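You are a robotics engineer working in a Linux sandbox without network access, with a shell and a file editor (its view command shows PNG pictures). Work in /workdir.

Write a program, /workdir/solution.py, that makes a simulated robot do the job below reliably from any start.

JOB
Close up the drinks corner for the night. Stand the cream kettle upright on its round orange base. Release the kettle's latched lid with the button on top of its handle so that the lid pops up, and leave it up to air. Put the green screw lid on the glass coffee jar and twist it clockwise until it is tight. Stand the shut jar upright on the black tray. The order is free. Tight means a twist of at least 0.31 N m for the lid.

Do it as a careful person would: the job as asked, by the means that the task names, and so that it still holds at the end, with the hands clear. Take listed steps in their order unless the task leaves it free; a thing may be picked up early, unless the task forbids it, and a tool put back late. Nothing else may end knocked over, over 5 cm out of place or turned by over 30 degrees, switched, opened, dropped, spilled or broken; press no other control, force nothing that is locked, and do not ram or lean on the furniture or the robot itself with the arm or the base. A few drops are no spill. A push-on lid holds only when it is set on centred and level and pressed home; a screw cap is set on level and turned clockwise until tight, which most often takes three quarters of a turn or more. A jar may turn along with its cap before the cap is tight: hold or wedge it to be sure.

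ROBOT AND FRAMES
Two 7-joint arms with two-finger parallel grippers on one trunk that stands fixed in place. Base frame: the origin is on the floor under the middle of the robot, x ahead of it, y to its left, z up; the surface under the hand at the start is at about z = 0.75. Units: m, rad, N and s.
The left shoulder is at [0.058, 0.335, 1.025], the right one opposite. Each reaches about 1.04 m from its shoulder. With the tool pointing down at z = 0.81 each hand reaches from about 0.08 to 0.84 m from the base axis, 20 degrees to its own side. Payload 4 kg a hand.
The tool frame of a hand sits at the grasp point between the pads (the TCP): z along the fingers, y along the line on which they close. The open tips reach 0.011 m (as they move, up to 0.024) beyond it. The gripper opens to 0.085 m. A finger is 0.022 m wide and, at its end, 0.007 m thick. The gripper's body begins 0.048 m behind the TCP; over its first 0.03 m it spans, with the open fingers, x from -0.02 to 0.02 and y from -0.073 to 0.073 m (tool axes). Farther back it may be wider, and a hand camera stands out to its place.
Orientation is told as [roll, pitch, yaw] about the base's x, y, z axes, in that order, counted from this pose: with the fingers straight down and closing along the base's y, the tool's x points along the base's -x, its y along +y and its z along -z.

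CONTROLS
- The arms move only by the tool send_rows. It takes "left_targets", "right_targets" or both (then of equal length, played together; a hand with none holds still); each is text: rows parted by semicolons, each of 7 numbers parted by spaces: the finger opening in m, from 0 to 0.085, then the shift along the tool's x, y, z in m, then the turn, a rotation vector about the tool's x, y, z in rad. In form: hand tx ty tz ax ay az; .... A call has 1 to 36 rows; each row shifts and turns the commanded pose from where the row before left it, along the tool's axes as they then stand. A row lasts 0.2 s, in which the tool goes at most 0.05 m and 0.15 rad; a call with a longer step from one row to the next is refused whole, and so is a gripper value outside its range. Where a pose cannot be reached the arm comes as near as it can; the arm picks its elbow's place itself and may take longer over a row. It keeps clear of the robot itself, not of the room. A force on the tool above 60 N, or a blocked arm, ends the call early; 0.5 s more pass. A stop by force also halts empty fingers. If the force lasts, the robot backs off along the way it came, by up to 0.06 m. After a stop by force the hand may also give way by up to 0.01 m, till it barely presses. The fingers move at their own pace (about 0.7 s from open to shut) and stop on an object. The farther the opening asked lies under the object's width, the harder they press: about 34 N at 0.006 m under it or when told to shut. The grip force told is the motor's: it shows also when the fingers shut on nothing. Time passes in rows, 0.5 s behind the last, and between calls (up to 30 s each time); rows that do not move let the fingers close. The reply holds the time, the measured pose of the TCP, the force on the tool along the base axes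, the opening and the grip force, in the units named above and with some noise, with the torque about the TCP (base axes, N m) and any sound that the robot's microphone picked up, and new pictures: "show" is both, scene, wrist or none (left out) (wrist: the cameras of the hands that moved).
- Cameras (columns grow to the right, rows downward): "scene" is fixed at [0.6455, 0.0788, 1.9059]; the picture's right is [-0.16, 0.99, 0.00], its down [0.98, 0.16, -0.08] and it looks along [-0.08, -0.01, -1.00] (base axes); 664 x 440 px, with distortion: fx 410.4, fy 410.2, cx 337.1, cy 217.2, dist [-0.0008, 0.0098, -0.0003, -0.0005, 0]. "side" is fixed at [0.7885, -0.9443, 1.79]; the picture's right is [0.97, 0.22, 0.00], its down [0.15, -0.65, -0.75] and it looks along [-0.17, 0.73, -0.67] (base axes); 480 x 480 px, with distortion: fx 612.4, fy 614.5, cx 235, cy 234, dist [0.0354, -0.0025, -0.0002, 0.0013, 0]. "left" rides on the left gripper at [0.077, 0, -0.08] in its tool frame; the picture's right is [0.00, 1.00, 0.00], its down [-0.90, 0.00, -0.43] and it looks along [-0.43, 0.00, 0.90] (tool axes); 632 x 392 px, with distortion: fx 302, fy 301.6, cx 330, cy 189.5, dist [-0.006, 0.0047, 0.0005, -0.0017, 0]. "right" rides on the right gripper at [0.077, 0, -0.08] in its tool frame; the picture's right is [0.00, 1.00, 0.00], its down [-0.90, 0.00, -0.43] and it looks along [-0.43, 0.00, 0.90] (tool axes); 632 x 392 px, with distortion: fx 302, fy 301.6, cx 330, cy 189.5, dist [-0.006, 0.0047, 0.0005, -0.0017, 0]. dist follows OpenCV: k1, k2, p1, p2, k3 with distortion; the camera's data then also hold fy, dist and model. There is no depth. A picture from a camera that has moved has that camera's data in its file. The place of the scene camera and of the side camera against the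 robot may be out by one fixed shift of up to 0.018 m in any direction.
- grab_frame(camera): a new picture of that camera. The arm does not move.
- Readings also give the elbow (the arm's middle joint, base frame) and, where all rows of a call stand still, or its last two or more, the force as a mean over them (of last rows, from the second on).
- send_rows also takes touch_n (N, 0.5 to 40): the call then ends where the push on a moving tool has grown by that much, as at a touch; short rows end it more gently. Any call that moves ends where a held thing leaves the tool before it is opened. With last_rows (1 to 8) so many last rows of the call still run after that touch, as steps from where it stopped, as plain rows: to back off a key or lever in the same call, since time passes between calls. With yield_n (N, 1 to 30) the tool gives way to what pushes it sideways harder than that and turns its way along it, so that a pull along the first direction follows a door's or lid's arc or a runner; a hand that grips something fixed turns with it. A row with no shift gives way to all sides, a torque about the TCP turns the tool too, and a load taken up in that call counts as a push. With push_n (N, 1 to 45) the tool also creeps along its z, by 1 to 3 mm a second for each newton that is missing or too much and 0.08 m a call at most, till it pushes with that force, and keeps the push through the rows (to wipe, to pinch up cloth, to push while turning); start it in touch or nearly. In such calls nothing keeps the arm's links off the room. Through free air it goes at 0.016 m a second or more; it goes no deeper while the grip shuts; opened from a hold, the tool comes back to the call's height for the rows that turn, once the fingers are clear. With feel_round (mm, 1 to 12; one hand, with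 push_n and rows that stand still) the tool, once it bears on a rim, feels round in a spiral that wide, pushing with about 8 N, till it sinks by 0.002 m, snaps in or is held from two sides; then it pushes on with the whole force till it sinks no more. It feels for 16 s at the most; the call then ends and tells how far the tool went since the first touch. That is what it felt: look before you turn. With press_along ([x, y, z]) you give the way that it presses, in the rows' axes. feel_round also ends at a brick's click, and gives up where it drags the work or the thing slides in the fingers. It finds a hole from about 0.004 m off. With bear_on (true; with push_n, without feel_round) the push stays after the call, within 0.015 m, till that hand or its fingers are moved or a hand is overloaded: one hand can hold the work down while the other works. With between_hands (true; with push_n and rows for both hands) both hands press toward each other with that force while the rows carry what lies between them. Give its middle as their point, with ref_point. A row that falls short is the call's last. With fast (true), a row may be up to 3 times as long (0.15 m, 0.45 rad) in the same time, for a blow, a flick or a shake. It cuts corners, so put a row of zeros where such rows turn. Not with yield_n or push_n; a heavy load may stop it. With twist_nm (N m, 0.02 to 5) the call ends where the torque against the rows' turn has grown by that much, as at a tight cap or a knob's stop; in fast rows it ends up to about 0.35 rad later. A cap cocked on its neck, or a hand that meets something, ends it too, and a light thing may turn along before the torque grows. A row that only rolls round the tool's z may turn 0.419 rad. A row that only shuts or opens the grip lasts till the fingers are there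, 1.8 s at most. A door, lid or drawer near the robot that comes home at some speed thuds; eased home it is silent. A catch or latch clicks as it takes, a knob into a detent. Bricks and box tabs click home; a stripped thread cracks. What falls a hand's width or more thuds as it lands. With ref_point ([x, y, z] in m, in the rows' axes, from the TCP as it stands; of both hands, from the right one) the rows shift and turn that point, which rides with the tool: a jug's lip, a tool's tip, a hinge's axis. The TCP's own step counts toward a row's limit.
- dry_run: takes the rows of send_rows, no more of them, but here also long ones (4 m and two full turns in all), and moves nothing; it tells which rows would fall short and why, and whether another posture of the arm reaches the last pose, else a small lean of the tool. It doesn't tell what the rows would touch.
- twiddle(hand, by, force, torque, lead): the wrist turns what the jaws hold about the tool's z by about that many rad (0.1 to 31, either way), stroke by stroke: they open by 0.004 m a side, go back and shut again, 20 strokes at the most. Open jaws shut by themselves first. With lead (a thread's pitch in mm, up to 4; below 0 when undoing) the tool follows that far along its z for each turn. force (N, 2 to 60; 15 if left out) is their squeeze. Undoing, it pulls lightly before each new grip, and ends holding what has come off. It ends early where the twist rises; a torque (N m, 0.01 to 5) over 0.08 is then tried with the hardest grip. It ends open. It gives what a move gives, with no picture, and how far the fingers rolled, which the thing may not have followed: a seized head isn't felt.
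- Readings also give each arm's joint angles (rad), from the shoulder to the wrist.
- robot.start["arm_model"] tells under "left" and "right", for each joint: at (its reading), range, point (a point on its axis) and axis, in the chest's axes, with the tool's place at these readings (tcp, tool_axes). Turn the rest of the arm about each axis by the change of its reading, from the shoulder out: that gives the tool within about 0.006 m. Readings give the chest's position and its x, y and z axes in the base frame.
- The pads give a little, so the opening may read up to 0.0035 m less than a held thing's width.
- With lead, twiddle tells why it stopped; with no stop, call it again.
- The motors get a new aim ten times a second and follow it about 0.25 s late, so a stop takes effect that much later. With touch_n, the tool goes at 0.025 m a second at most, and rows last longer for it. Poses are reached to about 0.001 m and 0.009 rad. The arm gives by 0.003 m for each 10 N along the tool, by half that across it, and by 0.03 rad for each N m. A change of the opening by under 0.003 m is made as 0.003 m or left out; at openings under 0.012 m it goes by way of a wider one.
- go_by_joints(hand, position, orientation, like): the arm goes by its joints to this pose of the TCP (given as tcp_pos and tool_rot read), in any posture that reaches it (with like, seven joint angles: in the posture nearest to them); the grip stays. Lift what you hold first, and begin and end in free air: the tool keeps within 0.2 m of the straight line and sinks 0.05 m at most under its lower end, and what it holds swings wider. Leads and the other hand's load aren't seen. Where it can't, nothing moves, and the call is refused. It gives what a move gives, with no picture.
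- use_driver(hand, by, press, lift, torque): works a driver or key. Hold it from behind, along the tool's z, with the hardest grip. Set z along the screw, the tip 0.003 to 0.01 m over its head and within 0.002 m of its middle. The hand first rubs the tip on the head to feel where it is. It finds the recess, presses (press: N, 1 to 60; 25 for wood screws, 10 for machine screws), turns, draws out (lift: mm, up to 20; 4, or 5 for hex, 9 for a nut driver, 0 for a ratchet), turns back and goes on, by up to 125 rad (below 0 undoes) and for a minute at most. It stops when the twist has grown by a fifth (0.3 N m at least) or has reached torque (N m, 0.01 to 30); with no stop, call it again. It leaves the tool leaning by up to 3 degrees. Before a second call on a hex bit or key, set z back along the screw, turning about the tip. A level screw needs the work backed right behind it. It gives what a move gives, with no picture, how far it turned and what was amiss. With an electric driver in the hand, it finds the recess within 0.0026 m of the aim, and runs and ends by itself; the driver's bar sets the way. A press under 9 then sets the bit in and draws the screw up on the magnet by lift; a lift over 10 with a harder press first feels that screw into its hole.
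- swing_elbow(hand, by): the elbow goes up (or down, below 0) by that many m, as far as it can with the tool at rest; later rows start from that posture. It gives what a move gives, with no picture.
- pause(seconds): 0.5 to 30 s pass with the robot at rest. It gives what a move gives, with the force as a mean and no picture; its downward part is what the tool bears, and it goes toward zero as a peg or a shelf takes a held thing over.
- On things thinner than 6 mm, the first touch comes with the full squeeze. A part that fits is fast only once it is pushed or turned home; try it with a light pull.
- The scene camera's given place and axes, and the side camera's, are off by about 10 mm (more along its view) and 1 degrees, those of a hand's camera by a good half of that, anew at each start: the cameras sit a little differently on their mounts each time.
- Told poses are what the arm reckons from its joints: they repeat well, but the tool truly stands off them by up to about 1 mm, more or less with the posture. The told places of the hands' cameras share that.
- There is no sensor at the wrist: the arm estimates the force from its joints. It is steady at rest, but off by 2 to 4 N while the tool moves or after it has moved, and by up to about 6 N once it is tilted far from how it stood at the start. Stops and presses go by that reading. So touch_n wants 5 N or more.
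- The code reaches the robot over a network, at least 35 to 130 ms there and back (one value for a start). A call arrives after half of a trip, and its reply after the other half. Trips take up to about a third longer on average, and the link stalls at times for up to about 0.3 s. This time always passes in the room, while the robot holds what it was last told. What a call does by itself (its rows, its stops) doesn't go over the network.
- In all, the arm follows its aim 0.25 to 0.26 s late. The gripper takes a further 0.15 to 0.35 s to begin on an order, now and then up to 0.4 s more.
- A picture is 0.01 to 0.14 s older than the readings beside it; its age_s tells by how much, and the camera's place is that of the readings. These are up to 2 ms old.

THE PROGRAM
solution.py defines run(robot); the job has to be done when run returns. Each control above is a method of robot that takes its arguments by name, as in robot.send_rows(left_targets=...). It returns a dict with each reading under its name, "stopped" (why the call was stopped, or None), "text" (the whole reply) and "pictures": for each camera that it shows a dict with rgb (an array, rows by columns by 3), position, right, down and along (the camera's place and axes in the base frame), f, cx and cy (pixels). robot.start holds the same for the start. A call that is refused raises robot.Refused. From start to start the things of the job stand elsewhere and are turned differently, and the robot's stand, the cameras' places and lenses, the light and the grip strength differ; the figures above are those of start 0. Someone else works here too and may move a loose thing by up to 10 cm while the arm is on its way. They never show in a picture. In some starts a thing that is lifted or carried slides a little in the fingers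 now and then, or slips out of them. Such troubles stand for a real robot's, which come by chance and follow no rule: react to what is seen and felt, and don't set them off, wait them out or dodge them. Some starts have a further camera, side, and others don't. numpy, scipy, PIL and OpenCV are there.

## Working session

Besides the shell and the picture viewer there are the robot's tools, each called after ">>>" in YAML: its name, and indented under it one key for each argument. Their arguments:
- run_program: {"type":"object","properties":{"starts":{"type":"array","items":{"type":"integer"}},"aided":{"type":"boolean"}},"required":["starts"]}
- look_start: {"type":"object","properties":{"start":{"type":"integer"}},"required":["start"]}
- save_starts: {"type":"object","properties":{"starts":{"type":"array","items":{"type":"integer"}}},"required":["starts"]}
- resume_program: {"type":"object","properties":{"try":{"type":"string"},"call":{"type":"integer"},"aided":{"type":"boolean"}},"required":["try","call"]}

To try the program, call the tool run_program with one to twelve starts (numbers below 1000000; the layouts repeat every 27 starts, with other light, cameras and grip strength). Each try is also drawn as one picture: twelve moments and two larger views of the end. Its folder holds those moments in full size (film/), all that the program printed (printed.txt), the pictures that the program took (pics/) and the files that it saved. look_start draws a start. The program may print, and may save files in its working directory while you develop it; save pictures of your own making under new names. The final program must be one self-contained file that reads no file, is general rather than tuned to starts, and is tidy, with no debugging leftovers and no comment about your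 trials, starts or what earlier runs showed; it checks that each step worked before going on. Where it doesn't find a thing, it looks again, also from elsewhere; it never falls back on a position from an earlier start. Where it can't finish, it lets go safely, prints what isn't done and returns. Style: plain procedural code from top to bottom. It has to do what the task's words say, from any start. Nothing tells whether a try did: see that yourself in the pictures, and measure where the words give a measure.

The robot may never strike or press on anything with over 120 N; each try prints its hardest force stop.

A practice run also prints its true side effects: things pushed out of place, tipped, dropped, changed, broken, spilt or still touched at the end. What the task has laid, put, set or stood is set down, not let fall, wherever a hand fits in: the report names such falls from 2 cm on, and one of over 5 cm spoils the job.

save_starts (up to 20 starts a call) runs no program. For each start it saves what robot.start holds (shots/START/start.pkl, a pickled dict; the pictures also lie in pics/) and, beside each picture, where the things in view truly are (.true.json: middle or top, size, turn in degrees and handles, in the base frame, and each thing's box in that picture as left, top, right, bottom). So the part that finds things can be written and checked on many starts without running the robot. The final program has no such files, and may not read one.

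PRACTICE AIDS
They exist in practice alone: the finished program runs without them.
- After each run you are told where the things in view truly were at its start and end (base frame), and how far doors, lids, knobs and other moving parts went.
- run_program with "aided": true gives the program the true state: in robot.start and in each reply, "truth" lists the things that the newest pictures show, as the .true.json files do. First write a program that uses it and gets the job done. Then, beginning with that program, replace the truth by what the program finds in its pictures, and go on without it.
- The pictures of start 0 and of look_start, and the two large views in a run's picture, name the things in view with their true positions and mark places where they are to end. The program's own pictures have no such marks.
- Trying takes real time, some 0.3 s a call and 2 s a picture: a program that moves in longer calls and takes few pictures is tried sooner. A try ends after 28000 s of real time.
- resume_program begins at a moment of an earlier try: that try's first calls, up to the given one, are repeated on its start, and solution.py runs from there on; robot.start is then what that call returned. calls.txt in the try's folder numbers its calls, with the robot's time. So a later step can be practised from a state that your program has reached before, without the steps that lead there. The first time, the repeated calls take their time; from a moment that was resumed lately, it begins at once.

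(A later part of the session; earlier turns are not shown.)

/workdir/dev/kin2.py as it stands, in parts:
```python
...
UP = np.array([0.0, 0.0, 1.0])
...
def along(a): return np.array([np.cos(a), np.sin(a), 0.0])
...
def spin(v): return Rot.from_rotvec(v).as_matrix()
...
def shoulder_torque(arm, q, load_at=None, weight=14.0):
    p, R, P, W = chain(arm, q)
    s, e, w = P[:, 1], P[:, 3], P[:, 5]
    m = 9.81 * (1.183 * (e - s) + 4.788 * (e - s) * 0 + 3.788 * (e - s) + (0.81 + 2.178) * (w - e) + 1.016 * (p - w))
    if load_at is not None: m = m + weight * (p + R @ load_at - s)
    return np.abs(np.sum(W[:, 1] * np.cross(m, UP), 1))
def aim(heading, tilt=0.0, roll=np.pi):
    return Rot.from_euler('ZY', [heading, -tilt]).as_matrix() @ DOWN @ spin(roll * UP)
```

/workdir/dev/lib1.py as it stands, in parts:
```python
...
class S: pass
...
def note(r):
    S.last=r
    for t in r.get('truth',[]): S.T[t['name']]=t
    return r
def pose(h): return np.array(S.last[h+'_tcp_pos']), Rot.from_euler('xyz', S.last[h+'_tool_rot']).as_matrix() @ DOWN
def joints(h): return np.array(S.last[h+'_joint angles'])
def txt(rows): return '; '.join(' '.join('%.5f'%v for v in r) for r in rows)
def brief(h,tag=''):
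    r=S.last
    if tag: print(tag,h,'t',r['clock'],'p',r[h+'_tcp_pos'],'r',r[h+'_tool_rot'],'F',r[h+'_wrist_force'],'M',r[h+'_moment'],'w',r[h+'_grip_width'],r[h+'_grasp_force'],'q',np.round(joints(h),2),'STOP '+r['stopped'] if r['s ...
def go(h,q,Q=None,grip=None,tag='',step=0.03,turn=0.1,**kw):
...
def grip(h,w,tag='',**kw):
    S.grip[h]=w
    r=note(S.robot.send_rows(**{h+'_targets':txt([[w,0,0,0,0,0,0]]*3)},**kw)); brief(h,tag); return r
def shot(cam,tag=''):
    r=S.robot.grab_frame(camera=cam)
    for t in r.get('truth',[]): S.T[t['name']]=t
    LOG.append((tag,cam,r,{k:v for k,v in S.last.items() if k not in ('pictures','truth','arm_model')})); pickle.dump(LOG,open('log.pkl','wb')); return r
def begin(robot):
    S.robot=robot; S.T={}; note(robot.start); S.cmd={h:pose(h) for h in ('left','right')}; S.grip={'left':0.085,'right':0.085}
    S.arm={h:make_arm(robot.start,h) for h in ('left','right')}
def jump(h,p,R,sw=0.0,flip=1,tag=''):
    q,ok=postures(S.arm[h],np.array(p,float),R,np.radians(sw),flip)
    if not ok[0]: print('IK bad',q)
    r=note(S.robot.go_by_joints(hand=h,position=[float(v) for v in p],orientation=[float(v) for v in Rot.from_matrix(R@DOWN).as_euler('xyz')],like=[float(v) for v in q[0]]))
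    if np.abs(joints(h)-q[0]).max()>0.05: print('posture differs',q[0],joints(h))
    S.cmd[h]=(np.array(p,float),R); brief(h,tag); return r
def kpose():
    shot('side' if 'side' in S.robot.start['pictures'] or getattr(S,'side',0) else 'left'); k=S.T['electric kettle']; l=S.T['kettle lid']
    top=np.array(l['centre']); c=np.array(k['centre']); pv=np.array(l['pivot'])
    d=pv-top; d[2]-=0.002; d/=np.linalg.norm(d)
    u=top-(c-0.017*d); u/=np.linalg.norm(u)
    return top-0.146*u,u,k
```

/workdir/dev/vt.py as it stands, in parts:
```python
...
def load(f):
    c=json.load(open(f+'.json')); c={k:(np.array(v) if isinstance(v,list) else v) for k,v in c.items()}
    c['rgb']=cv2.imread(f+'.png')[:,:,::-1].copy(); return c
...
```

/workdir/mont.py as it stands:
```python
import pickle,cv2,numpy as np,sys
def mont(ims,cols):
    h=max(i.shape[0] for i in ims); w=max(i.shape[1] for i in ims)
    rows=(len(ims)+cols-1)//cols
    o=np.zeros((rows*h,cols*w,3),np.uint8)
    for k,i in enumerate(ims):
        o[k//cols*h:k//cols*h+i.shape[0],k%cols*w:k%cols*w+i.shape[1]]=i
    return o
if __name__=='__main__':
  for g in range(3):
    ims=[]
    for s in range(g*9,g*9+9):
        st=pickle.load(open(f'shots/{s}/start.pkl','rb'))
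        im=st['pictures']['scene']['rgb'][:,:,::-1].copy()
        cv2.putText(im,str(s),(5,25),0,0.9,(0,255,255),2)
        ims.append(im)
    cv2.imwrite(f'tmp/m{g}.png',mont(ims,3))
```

```bash
cd /workdir; python - <<'E'
s=open('dev/lib1.py').read()
s=s.replace("""    r=note(S.robot.send_rows(**{h+'_targets':txt([[w,0,0,0,0,0,0]]*3)},**kw)); brief(h,tag); return r""","""    r=note(S.robot.send_rows(**{h+'_targets':txt([[w,0,0,0,0,0,0]]*8)},**kw)); brief(h,tag); return r""")
open('dev/lib1.py','w').write(s)
E
cat > dev/e11.py <<'E'
def run(robot):
    begin(robot); S.side=1
    th,be,hc,b,under=65,35,87,6,2.5
    f,u,k=kpose(); ph=np.radians(k['yaw']); d=along(ph); be_=np.radians(be); B=np.array(S.T['kettle base']['top'])
    R=aim(ph+np.pi/2,np.radians(th)); R=R@spin(be_*np.sign(R[:,1]@d)*UP)
    p=np.array([f[0],f[1],0.75+hc/1000])+0.0955*d-b/1000*R[:,2]
    w=(0.0143+0.022*np.sin(be_))/np.cos(be_)
    jump('left',p-0.07*R[:,2],R,80); shot('left','pre')
    grip('left',w+0.008); go('left',p,R,step=0.008); f0,u0,k0=kpose(); grip('left',w-under/1000,'closed'); shot('left','closed')
    f1,u1,k1=kpose(); print('in',np.round((f0-f)*1000),np.round((f1-f)*1000),k1['tilt'])
    go('left',p+[0,0,0.045],R,step=0.005,tag='lift'); shot('left','held')
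    p0=p+[0,0,0.045]; Rz=spin(-0.1*UP); p1=B+Rz@(p-f)+[0,0,0.03]
    for s in (0.25,0.5,0.75,1):
        jump('left',p0+s*(p1-p0),spin(-0.1*s*UP)@R,85); f2,u2,k2=kpose(); print(s,np.round(f2,4),np.round(u2,3),S.last['left_wrist_force'],shoulder_torque(S.arm['left'],joints('left'),R.T@(f+[0,0,0.06]-p)),S.last['clock'])
    shot('left','over'); shot('scene')
    for off in [(0,0),(0.003,0),(0.006,0),(0,0.006),(-0.009,0),(0,-0.012),(0,0)]:
        B=np.array(S.T['kettle base']['top'])
        for i in range(2):
            f,u,k=kpose(); p,R=S.cmd['left']
            Q=spin(np.cross(u,[0,0,1]))
            go('left',B+[off[0],off[1],0.025]+Q@(p-f),Q@R,step=0.005)
        f,u,k=kpose(); shot('left','hover'); print('=== off',off,'foot',np.round((f-B)*1000,1),np.round(u,3),k['tilt'],'w',S.last['left_grip_width'],'F',S.last['left_wrist_force'])
        p,R=S.cmd['left']; z0=pose('left')[0][2]
        r=go('left',p-[0,0,0.032],R,step=0.004,touch_n=9)
        f,u,k=kpose(); shot('left','down'); print('   down',round(pose('left')[0][2]-z0,4),'foot',np.round((f-B)*1000,1),k['tilt'],k['foot_top_z'],'base',np.round((S.T['kettle base']['top']-B)*1000),'w',S.last['left_grip_width'],'F',S.last['left_wrist_force'],bool(r['stopped']))
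        if off!=(0,0) or S.last['clock']<70: go('left',p,R,step=0.004)
    grip('left',w+0.008); p,R=S.cmd['left']; go('left',p-0.08*R[:,2],R,step=0.01); shot('left')
    f,u,k=kpose(); print('set',np.round((f-B)*1000,1),k['tilt'],k['foot_top_z'])
E
cat dev/kin2.py dev/lib1.py dev/e11.py > solution.py
```

```text
(no output)
```

>>> resume_program:
  try: "014_start1"
  call: 3
  aided: true

```text
start 1: the program crashed; ended at 11 s after 1 calls; force stops 0; side effects: none; picture: runs/016_start1/film.png
truly, at the start (base frame, m): electric kettle middle [0.69, 0.123, 0.824], turned -90.0 degrees; kettle base top [0.887, 0.247, 0.766], turned -88.0 degrees; kettle lid middle [0.69, 0.14, 0.896], turned to 0.0 degrees (shut 0.0, open 80.0); coffee jar middle [0.415, 0.286, 0.804], turned -80.0 degrees; tea tray top [0.423, -0.069, 0.755], turned 63.0 degrees; desk light switch rocker middle [0.18, 0.485, 1.143], turned to 7.0 degrees (shut -7.0, open 7.0); leather tray middle [0.423, -0.069, 0.761], turned 63.0 degrees; kettle lid button middle [0.69, 0.067, 0.898], slid to -0.0 (shut 0.0, open 0.003)
truly, at the end (base frame, m): electric kettle middle [0.69, 0.123, 0.824], turned -90.0 degrees; kettle base top [0.887, 0.247, 0.766], turned -88.0 degrees; kettle lid middle [0.69, 0.14, 0.896], turned to 0.0 degrees (shut 0.0, open 80.0); coffee jar middle [0.415, 0.286, 0.804], turned -80.0 degrees; tea tray top [0.423, -0.069, 0.755], turned 63.0 degrees; kettle lid button middle [0.69, 0.067, 0.898], slid to -0.0 (shut 0.0, open 0.003); kettle switch middle [0.69, 0.061, 0.765], turned to -0.0 degrees (shut 0.0, open 14.0); stoneware cup middle [0.819, 0.025, 0.785], turned 44.0 degrees; stoneware cup middle [0.818, -0.063, 0.785],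 turned 111.0 degrees; lid middle [0.47, 0.2, 0.763], turned -90.0 degrees; leather tray middle [0.423, -0.069, 0.761], turned 63.0 degrees; stoneware cup middle [0.927, 0.029, 0.785], turned -90.0 degrees; mobile phone middle [0.663, 0.329, 0.755], turned -84.0 degrees; stoneware cup middle [0.918, -0.063, 0.785], turned -23.0 degrees; kettle base middle [0.887, 0.247, 0.764], turned -88.0 degrees; top desk drawer middle [0.509, -0.17, 0.613], slid to 0.0 (shut 0.0, open 0.36)
truly, parts that move: kettle lid turns from 0 (shut) to 80 (open) degrees: 0 at the start, 0 to 0 on the way, 0 at the end; desk light switch rocker turns from -7 (shut) to 7 (open) degrees: 7 at the start, 7 to 7 on the way, 7 at the end; kettle lid button slides from 0 (shut) to 3 (open) mm: -0 at the start, -0 to -0 on the way, -0 at the end; kettle switch turns from 0 (shut) to 14 (open) degrees: -0 at the start, -0 to -0 on the way, -0 at the end; top desk drawer slides from 0 (shut) to 360 (open) mm: 0 at the start, 0 to 0 on the way, 0 at the end
Traceback (most recent call last):
  File "solution.py", line 106, in run
    f,u,k=kpose(); ph=np.radians(k['yaw']); d=along(ph); be_=np.radians(be); B=np.array(S.T['kettle base']['top'])
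                                                                                        ~~~~~~~~~~~~~~~~~~^^^^^^^
KeyError: 'top'
```

```bash
cd /workdir; cat >> dev/lib1.py <<'E'
def basepos():
    t=S.T['kettle base']; c=t.get('top',t.get('centre')); return np.array([c[0],c[1],0.766])
E
sed -i "s/np.array(S.T\['kettle base'\]\['top'\])/basepos()/g; s/S.T\['kettle base'\]\['top'\]/basepos()/g" dev/e11.py; cat dev/kin2.py dev/lib1.py dev/e11.py > solution.py
```

```text
(no output)
```

>>> resume_program:
  try: "014_start1"
  call: 3
  aided: true

```text
start 1: the program ran to its end; ended at 89 s after 94 calls; force stops 0; side effects: none; picture: runs/017_start1/film.png
truly, at the start (base frame, m): electric kettle middle [0.69, 0.123, 0.824], turned -90.0 degrees; kettle base top [0.887, 0.247, 0.766], turned -88.0 degrees; kettle lid middle [0.69, 0.14, 0.896], turned to 0.0 degrees (shut 0.0, open 80.0); coffee jar middle [0.415, 0.286, 0.804], turned -80.0 degrees; tea tray top [0.423, -0.069, 0.755], turned 63.0 degrees; desk light switch rocker middle [0.18, 0.485, 1.143], turned to 7.0 degrees (shut -7.0, open 7.0); leather tray middle [0.423, -0.069, 0.761], turned 63.0 degrees; kettle lid button middle [0.69, 0.067, 0.898], slid to -0.0 (shut 0.0, open 0.003)
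truly, at the end (base frame, m): electric kettle middle [0.885, 0.225, 0.84], turned -91.0 degrees; kettle base top [0.884, 0.239, 0.766], turned -88.0 degrees; kettle lid middle [0.885, 0.241, 0.912], turned to 0.0 degrees (shut 0.0, open 80.0); coffee jar middle [0.415, 0.286, 0.804], turned -80.0 degrees; tea tray top [0.423, -0.069, 0.755], turned 63.0 degrees; kettle lid button middle [0.884, 0.169, 0.914], slid to -0.0 (shut 0.0, open 0.003); kettle switch middle [0.884, 0.163, 0.781], turned to 0.0 degrees (shut 0.0, open 14.0); stoneware cup middle [0.819, 0.025, 0.785], turned 44.0 degrees; kettle base middle [0.884, 0.239, 0.764], turned -88.0 degrees; stoneware cup middle [0.927, 0.029, 0.785], turned -90.0 degrees; stoneware cup middle [0.818, -0.063, 0.785], turned 111.0 degrees; mobile phone middle [0.663, 0.329, 0.755], turned -84.0 degrees; earbud case lid middle [0.776, 0.391, 0.77], turned to -0.0 degrees (shut 0.0, open 100.0); earbud case middle [0.776, 0.391, 0.757], turned -76.0 degrees; stoneware cup middle [0.918, -0.063, 0.785], turned -23.0 degrees; lipstick middle [0.824, 0.403, 0.755], turned -74.0 degrees
truly, parts that move: kettle lid turns from 0 (shut) to 80 (open) degrees: 0 at the start, 0 to 0 on the way, 0 at the end; desk light switch rocker turns from -7 (shut) to 7 (open) degrees: 7 at the start, 7 to 7 on the way, 7 at the end; kettle lid button slides from 0 (shut) to 3 (open) mm: -0 at the start, -0 to -0 on the way, -0 at the end; kettle switch turns from 0 (shut) to 14 (open) degrees: -0 at the start, -0 to -0 on the way, 0 at the end; top desk drawer slides from 0 (shut) to 360 (open) mm: 0 at the start, 0 to 0 on the way, 0 at the end; earbud case lid turns from 0 (shut) to 100 (open) degrees: -0 at the start, -0 to -0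 on the way, -0 at the end
posture differs [ 1.5883  1.4604  1.415   2.0496 -2.5281  0.4933  1.7372] [ 1.593  1.492  1.45   2.051 -2.468  0.524  1.656]
closed left t 22.9 p [0.6843, 0.0448, 0.8397] r [-0.879, 0.847, 2.124] F [-0.9, 3.0, 2.7] M [-0.68, 0.29, 0.12] w 0.0319 16.7 q [ 1.45  1.57  1.43  1.88 -2.51  0.51  1.63] 
in [ 1. -0.  0.] [ 0. -0.  0.] 0
lift left t 26.4 p [0.6842, 0.0446, 0.8842] r [-0.881, 0.834, 2.117] F [-0.6, -0.3, -12.4] M [-1.38, 0.14, 0.21] w 0.0319 16.4 q [ 1.45  1.45  1.45  1.89 -2.4   0.5   1.65] 
0.25 [0.7421 0.167  0.796 ] [-0.008 -0.014  1.   ] [-0.5, 0.2, -10.8] [23.6115] 27.7
0.5 [0.7922 0.1939 0.796 ] [-0.002 -0.013  1.   ] [0.1, 1.2, -11.3] [25.9252] 29.7
0.75 [0.8418 0.2209 0.796 ] [-0.005 -0.013  1.   ] [0.1, 0.2, -10.5] [28.5887] 30.9
1 [0.8919 0.2488 0.7961] [-0.013 -0.026  1.   ] [-0.3, 0.1, -11.5] [31.4851] 32.2
=== off (0, 0) foot [ 0.9 -0.2 25. ] [0.001 0.002 1.   ] 0 w 0.0319 F [0.1, 0.6, -10.2]
   down -0.0254 foot [ 1.4 -0.1  0. ] 0 [0.765, 0.914] base [0. 0. 0.] w 0.0319 F [-0.1, 0.0, -1.8] False
=== off (0.003, 0) foot [ 2.3 -0.2 25. ] [0.005 0.001 1.   ] 0 w 0.0319 F [0.2, 0.2, -11.4]
   down -0.0256 foot [3.4 0.9 0. ] 0 [0.766, 0.914] base [0. 0. 0.] w 0.0319 F [-0.2, -0.5, -5.8] True
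=== off (0.006, 0) foot [ 6.4  1.8 24. ] [ 0.004 -0.013  1.   ] 0 w 0.0319 F [-0.4, 0.0, -10.4]
   down -0.0201 foot [4.3 0.8 5. ] 1 [0.769, 0.92] base [1. 0. 0.] w 0.0324 F [-0.3, -0.1, -12.7] True
=== off (0, 0.006) foot [ 0.9  6.8 25. ] [0.001 0.002 1.   ] 0 w 0.0324 F [0.3, 0.0, -11.5]
   down -0.0168 foot [-0.1  7.8 10. ] 1 [0.774, 0.925] base [0. 0. 0.] w 0.0324 F [0.2, -0.8, -7.2] True
=== off (-0.009, 0) foot [-11.1  -0.2  23. ] [0.014 0.002 1.   ] 1 w 0.0324 F [1.4, 0.1, -11.2]
   down -0.0159 foot [-10.6   1.8  10.1] 0 [0.775, 0.924] base [0. 0. 0.] w 0.0319 F [-0.1, -0.2, -7.1] True
=== off (0, -0.012) foot [  0.3 -13.2  25. ] [0.005 0.015 1.   ] 1 w 0.0319 F [-1.0, -0.2, -11.1]
   down -0.005 foot [ -0.1 -11.3   9.6] 5 [0.765, 0.929] base [0. 0. 0.] w 0.0389 F [-1.2, -0.9, 3.1] True
=== off (0, 0) foot [ 0.1 -1.  25. ] [0.006 0.014 1.   ] 1 w 0.0316 F [0.1, -0.3, -11.9]
   down -0.0264 foot [ 1.1 -1.   0. ] 0 [0.766, 0.913] base [ 0. -5.  0.] w 0.0316 F [-0.5, -2.7, -4.1] False
set [ 1.6 -1.   0. ] 0 [0.766, 0.913]
```

```bash
cd /workdir; ls runs/017*/pics | grep left.png | head -8 | tr '\n' ' '; python - <<'E'
import pickle,cv2,numpy as np,sys
sys.path.insert(0,'.')
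from mont import mont
L=pickle.load(open('runs/017_start1/log.pkl','rb'))
ims=[]
for tag,cam,r,rd in L:
    if cam=='left' and len(ims)<6:
        im=r['pictures'][cam]['rgb'][:,:,::-1].copy(); cv2.putText(im,tag,(5,20),0,0.6,(0,255,255),2); ims.append(im)
cv2.imwrite('tmp/v.png',mont(ims,3))
E
```

```text
007_left.png 014_left.png 017_left.png 027_left.png 034_left.png 038_left.png 045_left.png 049_left.png 
```

View /workdir/tmp/v.png

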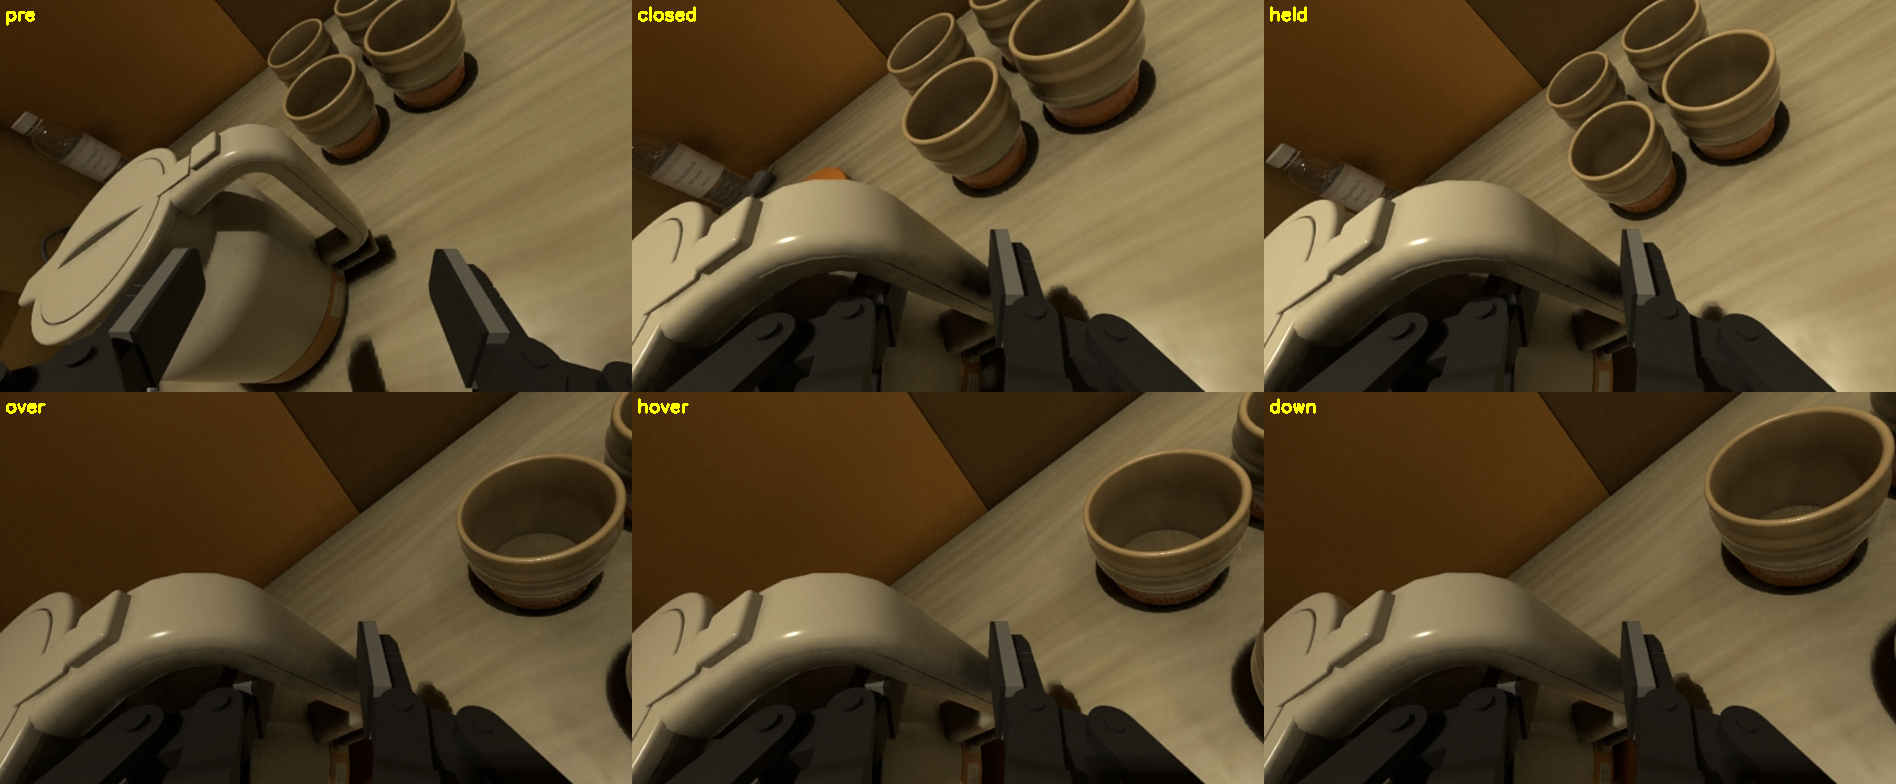

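```bash
cd /workdir; cat > dev/e12.py <<'E'
def T(n): 
    t=S.T[n]; return np.array(t.get('centre',t.get('top')))
def st(tag):
    shot('side'); shot('right',tag); l=S.T['lid']; j=S.T['coffee jar']
    print('   ',tag,'lid',l['centre'],l.get('yaw'),l.get('tilt'),l.get('foot_top_z'),{k:v for k,v in l.items() if k not in('name','centre','yaw','tilt','foot_top_z','box','size')},'jar',j['centre'],j.get('yaw'),j.get('tilt'))
def run(robot):
    begin(robot); S.side=1
    go('right',[0.35,-0.35,1.1]); shot('side'); J=T('coffee jar'); J[2]=0.75
    hd=np.arctan2(J[1]+0.33,J[0]-0.06)+0.25
    Rl=aim(hd); L=T('lid')
    jump('left',[L[0],L[1],0.90],Rl,10,tag='overlid'); shot('left','overlid'); L=T('lid')
    grip('left',0.07); go('left',[L[0],L[1],0.779],step=0.02); grip('left',0.0,'lid'); shot('left','lidclosed')
    go('left',[L[0],L[1],0.95],step=0.02); shot('left','lidheld')
    go('left',J+[0,0,0.22]); shot('left','overjar')
    Rr=aim(hd,np.radians(73)); p=J+[0,0,0.055]-0.008*Rr[:,2]
    jump('right',p-0.10*along(hd)+[0,0,0.06],Rr,-20,tag='r')
    go('right',p-0.08*along(hd),step=0.02); shot('right','prejar')
    go('right',p,step=0.01); grip('right',0.0,'jar'); st('held'); J=T('coffee jar'); J[2]=0.75
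    Rl=aim(hd+0.85)
    go('left',J+[0,0,0.145],Rl,tag='above'); shot('left','abovejar'); st('above')
    go('left',J+[0,0,0.10],step=0.004,touch_n=6,tag='touch'); st('touch')
    for i in range(7):
        p,R=pose('left'); S.cmd['left']=(p,R)
        r=go('left',p,aim(hd-0.85),turn=0.08,push_n=6,twist_nm=0.5,tag='turn'); print(r['text'].split('chest axes')[1][60:]); st('turned')
        if r['stopped']: break
        grip('left',0.064); p,R=pose('left'); S.cmd['left']=(p,R); go('left',p,aim(hd+0.85),turn=0.3); grip('left',0.0,'regrip')
    shot('left','end')
E
cat dev/kin2.py dev/lib1.py dev/e12.py > solution.py
```

```text
(no output)
```

>>> run_program:
  starts: [1]
  aided: true

```text
start 1: the program crashed; ended at 4 s after 2 calls; force stops 0; side effects: none; picture: runs/018_start1/film.png
truly, at the start (base frame, m): electric kettle middle [0.69, 0.123, 0.824], turned -90.0 degrees; kettle base top [0.887, 0.247, 0.766], turned -88.0 degrees; kettle lid middle [0.69, 0.14, 0.896], turned to 0.0 degrees (shut 0.0, open 80.0); coffee jar middle [0.415, 0.286, 0.804], turned -80.0 degrees; tea tray top [0.423, -0.069, 0.755], turned 63.0 degrees; desk light switch rocker middle [0.18, 0.485, 1.143], turned to 7.0 degrees (shut -7.0, open 7.0); leather tray middle [0.423, -0.069, 0.761], turned 63.0 degrees; kettle lid button middle [0.69, 0.067, 0.898], slid to -0.0 (shut 0.0, open 0.003)
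truly, at the end (base frame, m): electric kettle middle [0.69, 0.123, 0.824], turned -90.0 degrees; kettle base top [0.887, 0.247, 0.766], turned -88.0 degrees; kettle lid middle [0.69, 0.14, 0.896], turned to 0.0 degrees (shut 0.0, open 80.0); coffee jar middle [0.415, 0.286, 0.804], turned -80.0 degrees; tea tray top [0.423, -0.069, 0.755], turned 63.0 degrees
truly, parts that move: kettle lid turns from 0 (shut) to 80 (open) degrees: 0 at the start, 0 to 0 on the way, 0 at the end; desk light switch rocker turns from -7 (shut) to 7 (open) degrees: 7 at the start, 7 to 7 on the way, 7 at the end; kettle lid button slides from 0 (shut) to 3 (open) mm: -0 at the start, -0 to -0 on the way, -0 at the end
Traceback (most recent call last):
  File "solution.py", line 114, in run
    Rl=aim(hd); L=T('lid')
                  ~^^^^^^^
  File "solution.py", line 106, in T
    t=S.T[n]; return np.array(t.get('centre',t.get('top')))
      ~~~^^^
KeyError: 'lid'
```

```bash
cd /workdir; cat >> dev/lib1.py <<'E'
CAM=np.array([0.077,0,-0.08]); SIGHT=np.array([-np.sin(0.28),0,np.cos(0.28)])
def viewpose(target,heading,tilt,dist):
    R=aim(heading,np.radians(tilt)); return np.array(target)-R@(CAM+dist*SIGHT),R
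E
python - <<'E'
s=open('/workdir/dev/e12.py').read()
s=s.replace("go('right',[0.35,-0.35,1.1]); shot('side');","go('right',[0.35,-0.35,1.1]); jump('left',*viewpose([0.52,0.05,0.75],0,20,0.5),10); shot('left','survey');")
open('/workdir/dev/e12.py','w').write(s)
E
cat dev/kin2.py dev/lib1.py dev/e12.py > solution.py
```

```text
(no output)
```

>>> run_program:
  starts: [1]
  aided: true

```text
start 1: the program ran to its end; ended at 90 s after 43 calls; force stops 0; side effects: coffee jar is still touched; coffee jar/cap is still touched; picture: runs/019_start1/film.png
truly, at the start (base frame, m): electric kettle middle [0.69, 0.123, 0.824], turned -90.0 degrees; kettle base top [0.887, 0.247, 0.766], turned -88.0 degrees; kettle lid middle [0.69, 0.14, 0.896], turned to 0.0 degrees (shut 0.0, open 80.0); coffee jar middle [0.415, 0.286, 0.804], turned -80.0 degrees; tea tray top [0.423, -0.069, 0.755], turned 63.0 degrees; desk light switch rocker middle [0.18, 0.485, 1.143], turned to 7.0 degrees (shut -7.0, open 7.0); leather tray middle [0.423, -0.069, 0.761], turned 63.0 degrees; kettle lid button middle [0.69, 0.067, 0.898], slid to -0.0 (shut 0.0, open 0.003)
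truly, at the end (base frame, m): electric kettle middle [0.69, 0.123, 0.824], turned -90.0 degrees; kettle base top [0.887, 0.247, 0.766], turned -88.0 degrees; kettle lid middle [0.69, 0.14, 0.896], turned to 0.0 degrees (shut 0.0, open 80.0); coffee jar middle [0.415, 0.286, 0.804], turned -80.0 degrees; tea tray top [0.423, -0.069, 0.755], turned 63.0 degrees; lid middle [0.415, 0.286, 0.849], turned 66.0 degrees; mobile phone middle [0.663, 0.329, 0.755], turned -84.0 degrees; leather tray middle [0.423, -0.069, 0.761], turned 63.0 degrees; kettle lid button middle [0.69, 0.067, 0.898], slid to -0.0 (shut 0.0, open 0.003); kettle switch middle [0.69, 0.061, 0.765], turned to -0.0 degrees (shut 0.0, open 14.0); earbud case lid middle [0.782, 0.396, 0.77], turned to -0.0 degrees (shut 0.0, open 100.0); earbud case middle [0.782, 0.396, 0.757], turned -66.0 degrees; desk light switch rocker middle [0.18, 0.485, 1.143], turned to 7.0 degrees (shut -7.0, open 7.0); lipstick middle [0.824, 0.403, 0.755], turned -74.0 degrees
truly, parts that move: kettle lid turns from 0 (shut) to 80 (open) degrees: 0 at the start, 0 to 0 on the way, 0 at the end; desk light switch rocker turns from -7 (shut) to 7 (open) degrees: 7 at the start, 7 to 7 on the way, 7 at the end; kettle lid button slides from 0 (shut) to 3 (open) mm: -0 at the start, -0 to -0 on the way, -0 at the end; kettle switch turns from 0 (shut) to 14 (open) degrees: -0 at the start, -0 to -0 on the way, -0 at the end; earbud case lid turns from 0 (shut) to 100 (open) degrees: -0 at the start, -0 to -0 on the way, -0 at the end; top desk drawer slides from 0 (shut) to 360 (open) mm: 0 at the start, 0 to 0 on the way, 0 at the end
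 w 0.0852 0.0 q [ 0.44  1.01 -0.41  2.2  -2.64  1.11 -2.81] 
jar right t 53.9 p [0.413, 0.2789, 0.8076] r [0.0, 1.274, -1.841] F [-0.8, 0.1, 0.0] M [-0.1, -0.17, -0.15] w 0.0643 23.4 q [ 0.53  1.21 -0.49  1.86 -2.7   0.96 -2.76] 
    held lid [0.416, 0.286, 0.954] -90.0 0 [0.941, 0.967] {} jar [0.415, 0.286, 0.804] -79.0 0
above left t 56.5 p [0.4149, 0.286, 0.895] r [0.002, 0.004, -0.997] F [-0.3, -0.2, 1.6] M [0.03, -0.04, 0.0] w 0.0528 22.2 q [ 0.57  0.35  0.57  2.04 -0.25  0.82 -2.  ] 
    above lid [0.415, 0.286, 0.88] -38.0 0 [0.867, 0.893] {} jar [0.415, 0.286, 0.804] -79.0 0
touch left t 59.3 p [0.415, 0.2859, 0.8669] r [0.002, 0.004, -0.998] F [0.0, 1.0, 1.5] M [-0.13, 0.07, -0.05] w 0.0528 21.9 q [ 0.54  0.4   0.54  2.08 -0.3   0.74 -1.95] STOP stopped in row 9 (left hand): the force on the tool changed by as much as was asked; the commanded pose now lies on the row's line, as far along as the tool got
    touch lid [0.415, 0.286, 0.852] -38.0 0 [0.838, 0.865] {} jar [0.415, 0.286, 0.804] -79.0 0
turn left t 64.5 p [0.4141, 0.2862, 0.8657] r [0.0, -0.002, -2.686] F [-1.2, 0.3, 6.2] M [-0.04, 0.23, 0.02] w 0.0528 22.3 q [ 0.19  0.38  0.09  2.07 -0.05  0.7  -0.52] 
, 1.0]]
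head pan, tilt: [-0.138, 0.853]
    turned lid [0.415, 0.286, 0.85] -134.0 0 [0.837, 0.863] {} jar [0.415, 0.286, 0.804] -80.0 0
regrip left t 72.4 p [0.4148, 0.2861, 0.864] r [0.005, -0.005, -0.995] F [0.4, -0.3, 0.1] M [0.0, 0.11, -0.09] w 0.0524 22.5 q [ 0.78  0.49  0.91  2.1  -0.55  0.8  -1.69] 
turn left t 77.4 p [0.4145, 0.2864, 0.863] r [0.002, -0.009, -2.69] F [-1.3, 1.2, 5.2] M [-0.07, 0.05, -0.03] w 0.0524 22.2 q [ 0.43  0.4   0.41  2.08 -0.25  0.72 -0.31] 
, 1.0]]
head pan, tilt: [-0.138, 0.853]
    turned lid [0.415, 0.286, 0.849] 129.0 0 [0.836, 0.863] {} jar [0.415, 0.286, 0.804] -80.0 0
regrip left t 85.3 p [0.415, 0.2858, 0.861] r [0.005, -0.003, -0.997] F [0.3, 0.1, -0.1] M [0.04, -0.01, -0.17] w 0.0528 22.7 q [ 0.78  0.5   0.9   2.1  -0.55  0.79 -1.68] 
turn left t 89.5 p [0.4143, 0.2856, 0.8603] r [0.0, -0.002, -2.089] F [-0.2, 0.5, 0.1] M [0.03, 0.16, -0.33] w 0.0528 23.3 q [ 0.55  0.42  0.57  2.09 -0.35  0.72 -0.81] STOP stopped in row 15 (left hand): the torque grew by the amount asked; the commanded pose is now the measured one
an, tilt: [-0.138, 0.853]
stopped in row 15 (left hand): the torque grew by the amount asked; the commanded pose is now the measured one
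    turned lid [0.415, 0.286, 0.849] 66.0 0 [0.836, 0.862] {} jar [0.415, 0.286, 0.804] -80.0 0
```

```bash
cd /workdir; tail -12 runs/019*/calls.txt; cat > dev/e13.py <<'E'
def run(robot):
    begin(robot); S.grip={'left':0.0,'right':0.0}
    p,R=pose('left')
    def st(tag):
        r=S.last; shot('side'); l=S.T['lid']; j=S.T['coffee jar']
        print(tag,'yaw %.1f'%np.degrees(r['left_tool_rot'][2]),'lid',l['yaw'],l['centre'][2],'jar',j['yaw'],'Mz',r['left_moment'][2],r['right_moment'][2],'Fz',r['left_wrist_force'][2],r['text'].split('chest axes')[1][100:].replace('\n',' ')[:120])
    st('start')
    a=0
    for da in [0.3,0.3,0.15]+[0.06]*14:
        a+=da; go('left',p,spin(-a*UP)@R,turn=0.03); st('%.0f'%np.degrees(a))
    for da in [0.06]*6:
        a-=da; go('left',p,spin(-a*UP)@R,turn=0.03); st('back %.0f'%np.degrees(a))
E
cat dev/kin2.py dev/lib1.py dev/e13.py > solution.py
```

```text
32 69.8 s send_rows
33 72.4 s send_rows
34 77.4 s send_rows
35 77.5 s grab_frame
36 77.6 s grab_frame
37 80.7 s send_rows
38 82.7 s send_rows
39 85.3 s send_rows
40 89.5 s send_rows
41 89.6 s grab_frame
42 89.7 s grab_frame
43 89.8 s grab_frame
```

>>> resume_program:
  try: "019_start1"
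  call: 39
  aided: true

```text
start 1: the program ran to its end; ended at 118 s after 47 calls; force stops 0; side effects: coffee jar is still touched; coffee jar/cap is still touched; picture: runs/020_start1/film.png
truly, at the start (base frame, m): electric kettle middle [0.69, 0.123, 0.824], turned -90.0 degrees; kettle base top [0.887, 0.247, 0.766], turned -88.0 degrees; kettle lid middle [0.69, 0.14, 0.896], turned to 0.0 degrees (shut 0.0, open 80.0); coffee jar middle [0.415, 0.286, 0.804], turned -80.0 degrees; tea tray top [0.423, -0.069, 0.755], turned 63.0 degrees; desk light switch rocker middle [0.18, 0.485, 1.143], turned to 7.0 degrees (shut -7.0, open 7.0); leather tray middle [0.423, -0.069, 0.761], turned 63.0 degrees; kettle lid button middle [0.69, 0.067, 0.898], slid to -0.0 (shut 0.0, open 0.003)
truly, at the end (base frame, m): electric kettle middle [0.69, 0.123, 0.824], turned -90.0 degrees; kettle base top [0.887, 0.247, 0.766], turned -88.0 degrees; kettle lid middle [0.69, 0.14, 0.896], turned to 0.0 degrees (shut 0.0, open 80.0); coffee jar middle [0.415, 0.286, 0.804], turned -90.0 degrees; tea tray top [0.423, -0.069, 0.755], turned 63.0 degrees; lid middle [0.415, 0.286, 0.849], turned 57.0 degrees; mobile phone middle [0.663, 0.329, 0.755], turned -84.0 degrees; leather tray middle [0.423, -0.069, 0.761], turned 63.0 degrees; kettle lid button middle [0.69, 0.067, 0.898], slid to -0.0 (shut 0.0, open 0.003); kettle switch middle [0.69, 0.061, 0.765], turned to -0.0 degrees (shut 0.0, open 14.0); earbud case lid middle [0.782, 0.396, 0.77], turned to -0.0 degrees (shut 0.0, open 100.0); earbud case middle [0.782, 0.396, 0.757], turned -66.0 degrees; desk light switch rocker middle [0.18, 0.485, 1.143], turned to 7.0 degrees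 (shut -7.0, open 7.0); lipstick middle [0.824, 0.403, 0.755], turned -74.0 degrees
truly, parts that move: kettle lid turns from 0 (shut) to 80 (open) degrees: 0 at the start, 0 to 0 on the way, 0 at the end; desk light switch rocker turns from -7 (shut) to 7 (open) degrees: 7 at the start, 7 to 7 on the way, 7 at the end; kettle lid button slides from 0 (shut) to 3 (open) mm: -0 at the start, -0 to -0 on the way, -0 at the end; kettle switch turns from 0 (shut) to 14 (open) degrees: -0 at the start, -0 to -0 on the way, -0 at the end; earbud case lid turns from 0 (shut) to 100 (open) degrees: -0 at the start, -0 to -0 on the way, -0 at the end; top desk drawer slides from 0 (shut) to 360 (open) mm: 0 at the start, 0 to 0 on the way, 0 at the end
start yaw -57.1 lid 129.0 0.849 jar -79.0 Mz -0.17 -0.03 Fz -0.1 
17 yaw -74.1 lid 112.0 0.849 jar -79.0 Mz -0.01 -0.04 Fz -0.2 
34 yaw -91.3 lid 94.0 0.849 jar -80.0 Mz 0.01 -0.06 Fz 1.3 
43 yaw -99.7 lid 86.0 0.849 jar -80.0 Mz -0.08 -0.05 Fz 0.6 
46 yaw -103.4 lid 82.0 0.849 jar -80.0 Mz -0.06 -0.07 Fz -0.5 
50 yaw -106.9 lid 79.0 0.849 jar -80.0 Mz -0.06 -0.13 Fz -0.6 
53 yaw -110.0 lid 76.0 0.849 jar -80.0 Mz 0.15 -0.18 Fz 0.0 
57 yaw -113.3 lid 72.0 0.849 jar -80.0 Mz 0.09 -0.21 Fz -0.6 
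60 yaw -116.7 lid 69.0 0.849 jar -80.0 Mz 0.22 -0.34 Fz -0.4 
64 yaw -119.9 lid 66.0 0.849 jar -80.0 Mz 0.29 -0.37 Fz 0.5 
67 yaw -123.2 lid 62.0 0.849 jar -80.0 Mz 0.37 -0.45 Fz -0.8 
70 yaw -126.7 lid 59.0 0.849 jar -80.0 Mz 0.41 -0.49 Fz -0.1 
74 yaw -129.9 lid 56.0 0.849 jar -80.0 Mz 0.65 -0.56 Fz -0.3 
77 yaw -133.6 lid 52.0 0.849 jar -80.0 Mz 0.56 -0.55 Fz -0.5 
81 yaw -136.7 lid 49.0 0.849 jar -82.0 Mz 0.67 -0.56 Fz -0.2 
84 yaw -140.4 lid 45.0 0.849 jar -86.0 Mz 0.47 -0.43 Fz 1.0 
88 yaw -144.1 lid 42.0 0.849 jar -90.0 Mz 0.24 -0.35 Fz -0.3 
91 yaw -146.9 lid 39.0 0.848 jar -93.0 Mz 0.78 -0.84 Fz -0.6 
back 88 yaw -145.1 lid 41.0 0.849 jar -91.0 Mz -0.09 0.03 Fz 0.3 
back 84 yaw -142.4 lid 43.0 0.849 jar -90.0 Mz -0.48 0.56 Fz 0.7 
back 81 yaw -139.1 lid 47.0 0.849 jar -90.0 Mz -0.66 0.58 Fz 0.6 
back 77 yaw -135.6 lid 50.0 0.849 jar -90.0 Mz -0.58 0.46 Fz -1.3 
back 74 yaw -131.9 lid 54.0 0.849 jar -90.0 Mz -0.44 0.36 Fz 0.0 
back 70 yaw -128.3 lid 57.0 0.849 jar -90.0 Mz -0.43 0.29 Fz 0.4
```

```bash
cd /workdir; ls runs/017*/film runs/019*/film | tr '\n' ' '; python - <<'E'
import cv2,glob,sys
sys.path.insert(0,'.')
from mont import mont
a=sorted(glob.glob('runs/017_start1/film/*.png')); b=sorted(glob.glob('runs/019_start1/film/*.png'))
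ims=[cv2.imread(f) for f in (a[2],a[6],b[-3],b[5])]
print([i.shape for i in ims])
cv2.imwrite('tmp/v.png',mont(ims,2))
E
```

```text
runs/017_start1/film: 00_0s.png 01_11s.png 02_23s.png 03_30s.png 04_33s.png 05_45s.png 06_50s.png 07_61s.png 08_67s.png 09_74s.png 10_86s.png 11_89s.png  runs/019_start1/film: 00_0s.png 01_15s.png 02_21s.png 03_28s.png 04_47s.png 05_54s.png 06_65s.png 07_70s.png 08_77s.png 09_83s.png 10_90s.png 11_90s.png [(400, 640, 3), (400, 640, 3), (400, 640, 3), (400, 640, 3)]
```

View /workdir/tmp/v.png

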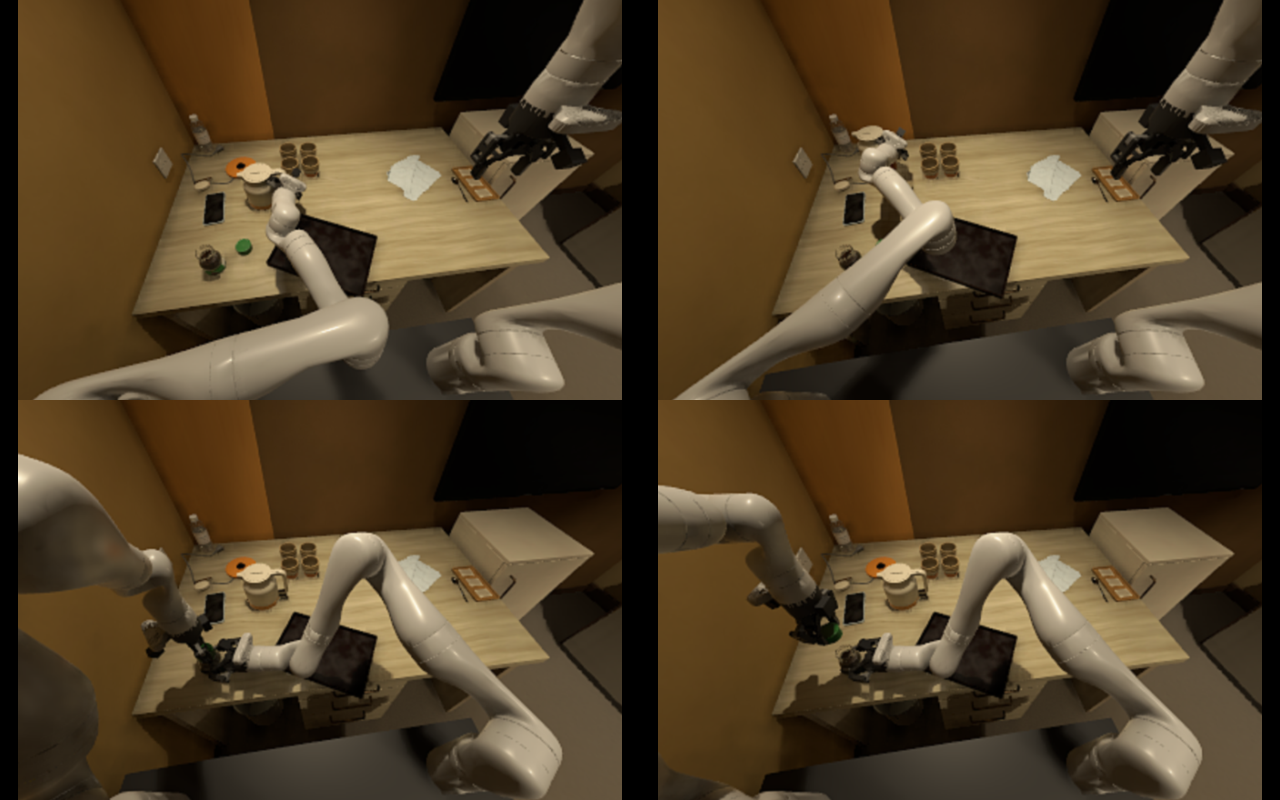

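```bash
cd /workdir; sed -n 10,26p runs/017*/calls.txt | tr '\n' ';'; cat > dev/e14.py <<'E'
def run(robot):
    begin(robot); S.grip['left']=0.0304
    p,R=pose('left'); print(p); ld=R.T@np.array([0.006,0.0955,-0.027])
    p=p+[0,0,0.0]
    for x in (0.90,0.915,0.925,0.935,0.945,0.955,0.965):
        Q=spin(-0.12*UP)@R; q=np.array([x-0.017,0.152,0.885])
        jump('left',q,Q,88); t=shoulder_torque(S.arm['left'],joints('left'),ld)[0]; z=[pose('left')[0][2]-q[2]]; F=[S.last['left_wrist_force'][2]]
        note(robot.pause(seconds=2)); z.append(pose('left')[0][2]-q[2])
        r=go('left',q+[0,0,0.015],step=0.005); z.append(pose('left')[0][2]-q[2]-0.015); F.append(S.last['left_wrist_force'][2]); s=bool(r['stopped'])
        r=go('left',q,step=0.005); z.append(pose('left')[0][2]-q[2]); F.append(S.last['left_wrist_force'][2])
        print(x,'tq %.1f'%t,np.round(np.array(z)*1000,1),F,s,S.last['left_moment'],np.round(joints('left'),2))
        if z[-1]<-0.01: break
E
cat dev/kin2.py dev/lib1.py dev/e14.py > solution.py
```

```text
10 22.9 s send_rows;11 23.0 s grab_frame;12 23.1 s grab_frame;13 26.4 s send_rows;14 26.5 s grab_frame;15 27.7 s go_by_joints;16 27.8 s grab_frame;17 29.7 s go_by_joints;18 29.8 s grab_frame;19 30.9 s go_by_joints;20 31.0 s grab_frame;21 32.2 s go_by_joints;22 32.3 s grab_frame;23 32.4 s grab_frame;24 32.5 s grab_frame;25 32.6 s grab_frame;26 34.2 s send_rows;
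```

>>> resume_program:
  try: "017_start1"
  call: 21

```text
start 1: the program ran to its end; ended at 67 s after 20 calls; force stops 0; side effects: kettle is still touched; picture: runs/021_start1/film.png
truly, at the start (base frame, m): electric kettle middle [0.69, 0.123, 0.824], turned -90.0 degrees; kettle base top [0.887, 0.247, 0.766], turned -88.0 degrees; kettle lid middle [0.69, 0.14, 0.896], turned to 0.0 degrees (shut 0.0, open 80.0); coffee jar middle [0.415, 0.286, 0.804], turned -80.0 degrees; tea tray top [0.423, -0.069, 0.755], turned 63.0 degrees; desk light switch rocker middle [0.18, 0.485, 1.143], turned to 7.0 degrees (shut -7.0, open 7.0); leather tray middle [0.423, -0.069, 0.761], turned 63.0 degrees; kettle lid button middle [0.69, 0.067, 0.898], slid to -0.0 (shut 0.0, open 0.003)
truly, at the end (base frame, m): electric kettle middle [0.949, 0.23, 0.849], turned -103.0 degrees; kettle base top [0.887, 0.247, 0.766], turned -88.0 degrees; kettle lid middle [0.957, 0.242, 0.922], turned to 0.0 degrees (shut 0.0, open 80.0); coffee jar middle [0.415, 0.286, 0.804], turned -80.0 degrees; tea tray top [0.423, -0.069, 0.755], turned 63.0 degrees; kettle lid button middle [0.941, 0.172, 0.92], slid to -0.0 (shut 0.0, open 0.003); kettle switch middle [0.932, 0.173, 0.788], turned to -0.0 degrees (shut 0.0, open 14.0); kettle base middle [0.887, 0.247, 0.764], turned -88.0 degrees; stoneware cup middle [0.927, 0.029, 0.785], turned -90.0 degrees; stoneware cup middle [0.819, 0.025, 0.785], turned 44.0 degrees; stoneware cup middle [0.918, -0.063, 0.785], turned -23.0 degrees; stoneware cup middle [0.818, -0.063, 0.785], turned 111.0 degrees; kettle plug middle [1.034, 0.366, 0.762], turned -120.0 degrees; kettle cord middle [0.889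, 0.419, 0.78]; lipstick middle [0.824, 0.403, 0.755], turned -74.0 degrees; earbud case lid middle [0.782, 0.396, 0.77], turned to -0.0 degrees (shut 0.0, open 100.0)
truly, parts that move: kettle lid turns from 0 (shut) to 80 (open) degrees: 0 at the start, 0 to 0 on the way, 0 at the end; desk light switch rocker turns from -7 (shut) to 7 (open) degrees: 7 at the start, 7 to 7 on the way, 7 at the end; kettle lid button slides from 0 (shut) to 3 (open) mm: -0 at the start, -0 to -0 on the way, -0 at the end; kettle switch turns from 0 (shut) to 14 (open) degrees: -0 at the start, -0 to -0 on the way, -0 at the end; top desk drawer slides from 0 (shut) to 360 (open) mm: 0 at the start, 0 to 0 on the way, 0 at the end; earbud case lid turns from 0 (shut) to 100 (open) degrees: -0 at the start, -0 to -0 on the way, -0 at the end
[0.8722 0.1517 0.8844]
0.9 tq 32.9 [0.3 0.4 0.2 0.4] [-10.7, -11.7, -9.5] False [-1.11, 0.85, -0.01] [ 0.82  1.52  1.51  1.44 -2.54  0.9   1.86]
0.915 tq 33.9 [ 0.6  0.2 -0.2  0.1] [-11.2, -12.1, -10.2] False [-1.25, 0.55, -0.02] [ 0.79  1.51  1.5   1.38 -2.52  0.87  1.85]
0.925 tq 34.6 [-0.1 -0.4  0.1 -0.7] [-11.4, -11.8, -11.7] False [-1.21, 0.51, -0.09] [ 0.77  1.52  1.5   1.34 -2.51  0.85  1.83]
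0.935 tq 35.3 [ -0.1   0.3 -19.1   0. ] [-11.2, -11.1, -11.5] False [-1.38, 0.52, -0.09] [ 0.75  1.51  1.5   1.29 -2.49  0.82  1.81]
0.945 tq 36.0 [ -6.1 -19.5 -35.9 -22.9] [-10.6, -9.7, -11.1] True [-1.18, 0.6, 0.21] [ 0.72  1.52  1.5   1.22 -2.38  0.8   1.74]
```

```bash
cd /workdir; cat > dev/showlog.py <<'E'
import pickle,cv2,numpy as np,sys,glob
sys.path.insert(0,'/workdir')
from mont import mont
L=pickle.load(open(glob.glob('runs/'+sys.argv[1]+'*/log.pkl')[0],'rb')); tags=sys.argv[2].split(',')
ims=[]
for e in L:
    tag,cam,r=e[:3]
    if tag in tags or tags==['all']:
        im=r['pictures'][cam]['rgb'][:,:,::-1].copy(); cv2.putText(im,tag,(5,20),0,0.6,(0,255,255),2); ims.append(im)
cv2.imwrite('tmp/v.png',mont(ims[:int(sys.argv[4]) if len(sys.argv)>4 else 9],int(sys.argv[3]) if len(sys.argv)>3 else 3))
E
python dev/showlog.py 019 survey,overlid,lidheld,overjar,prejar,abovejar,above,touch,end
```

```text
(no output)
```

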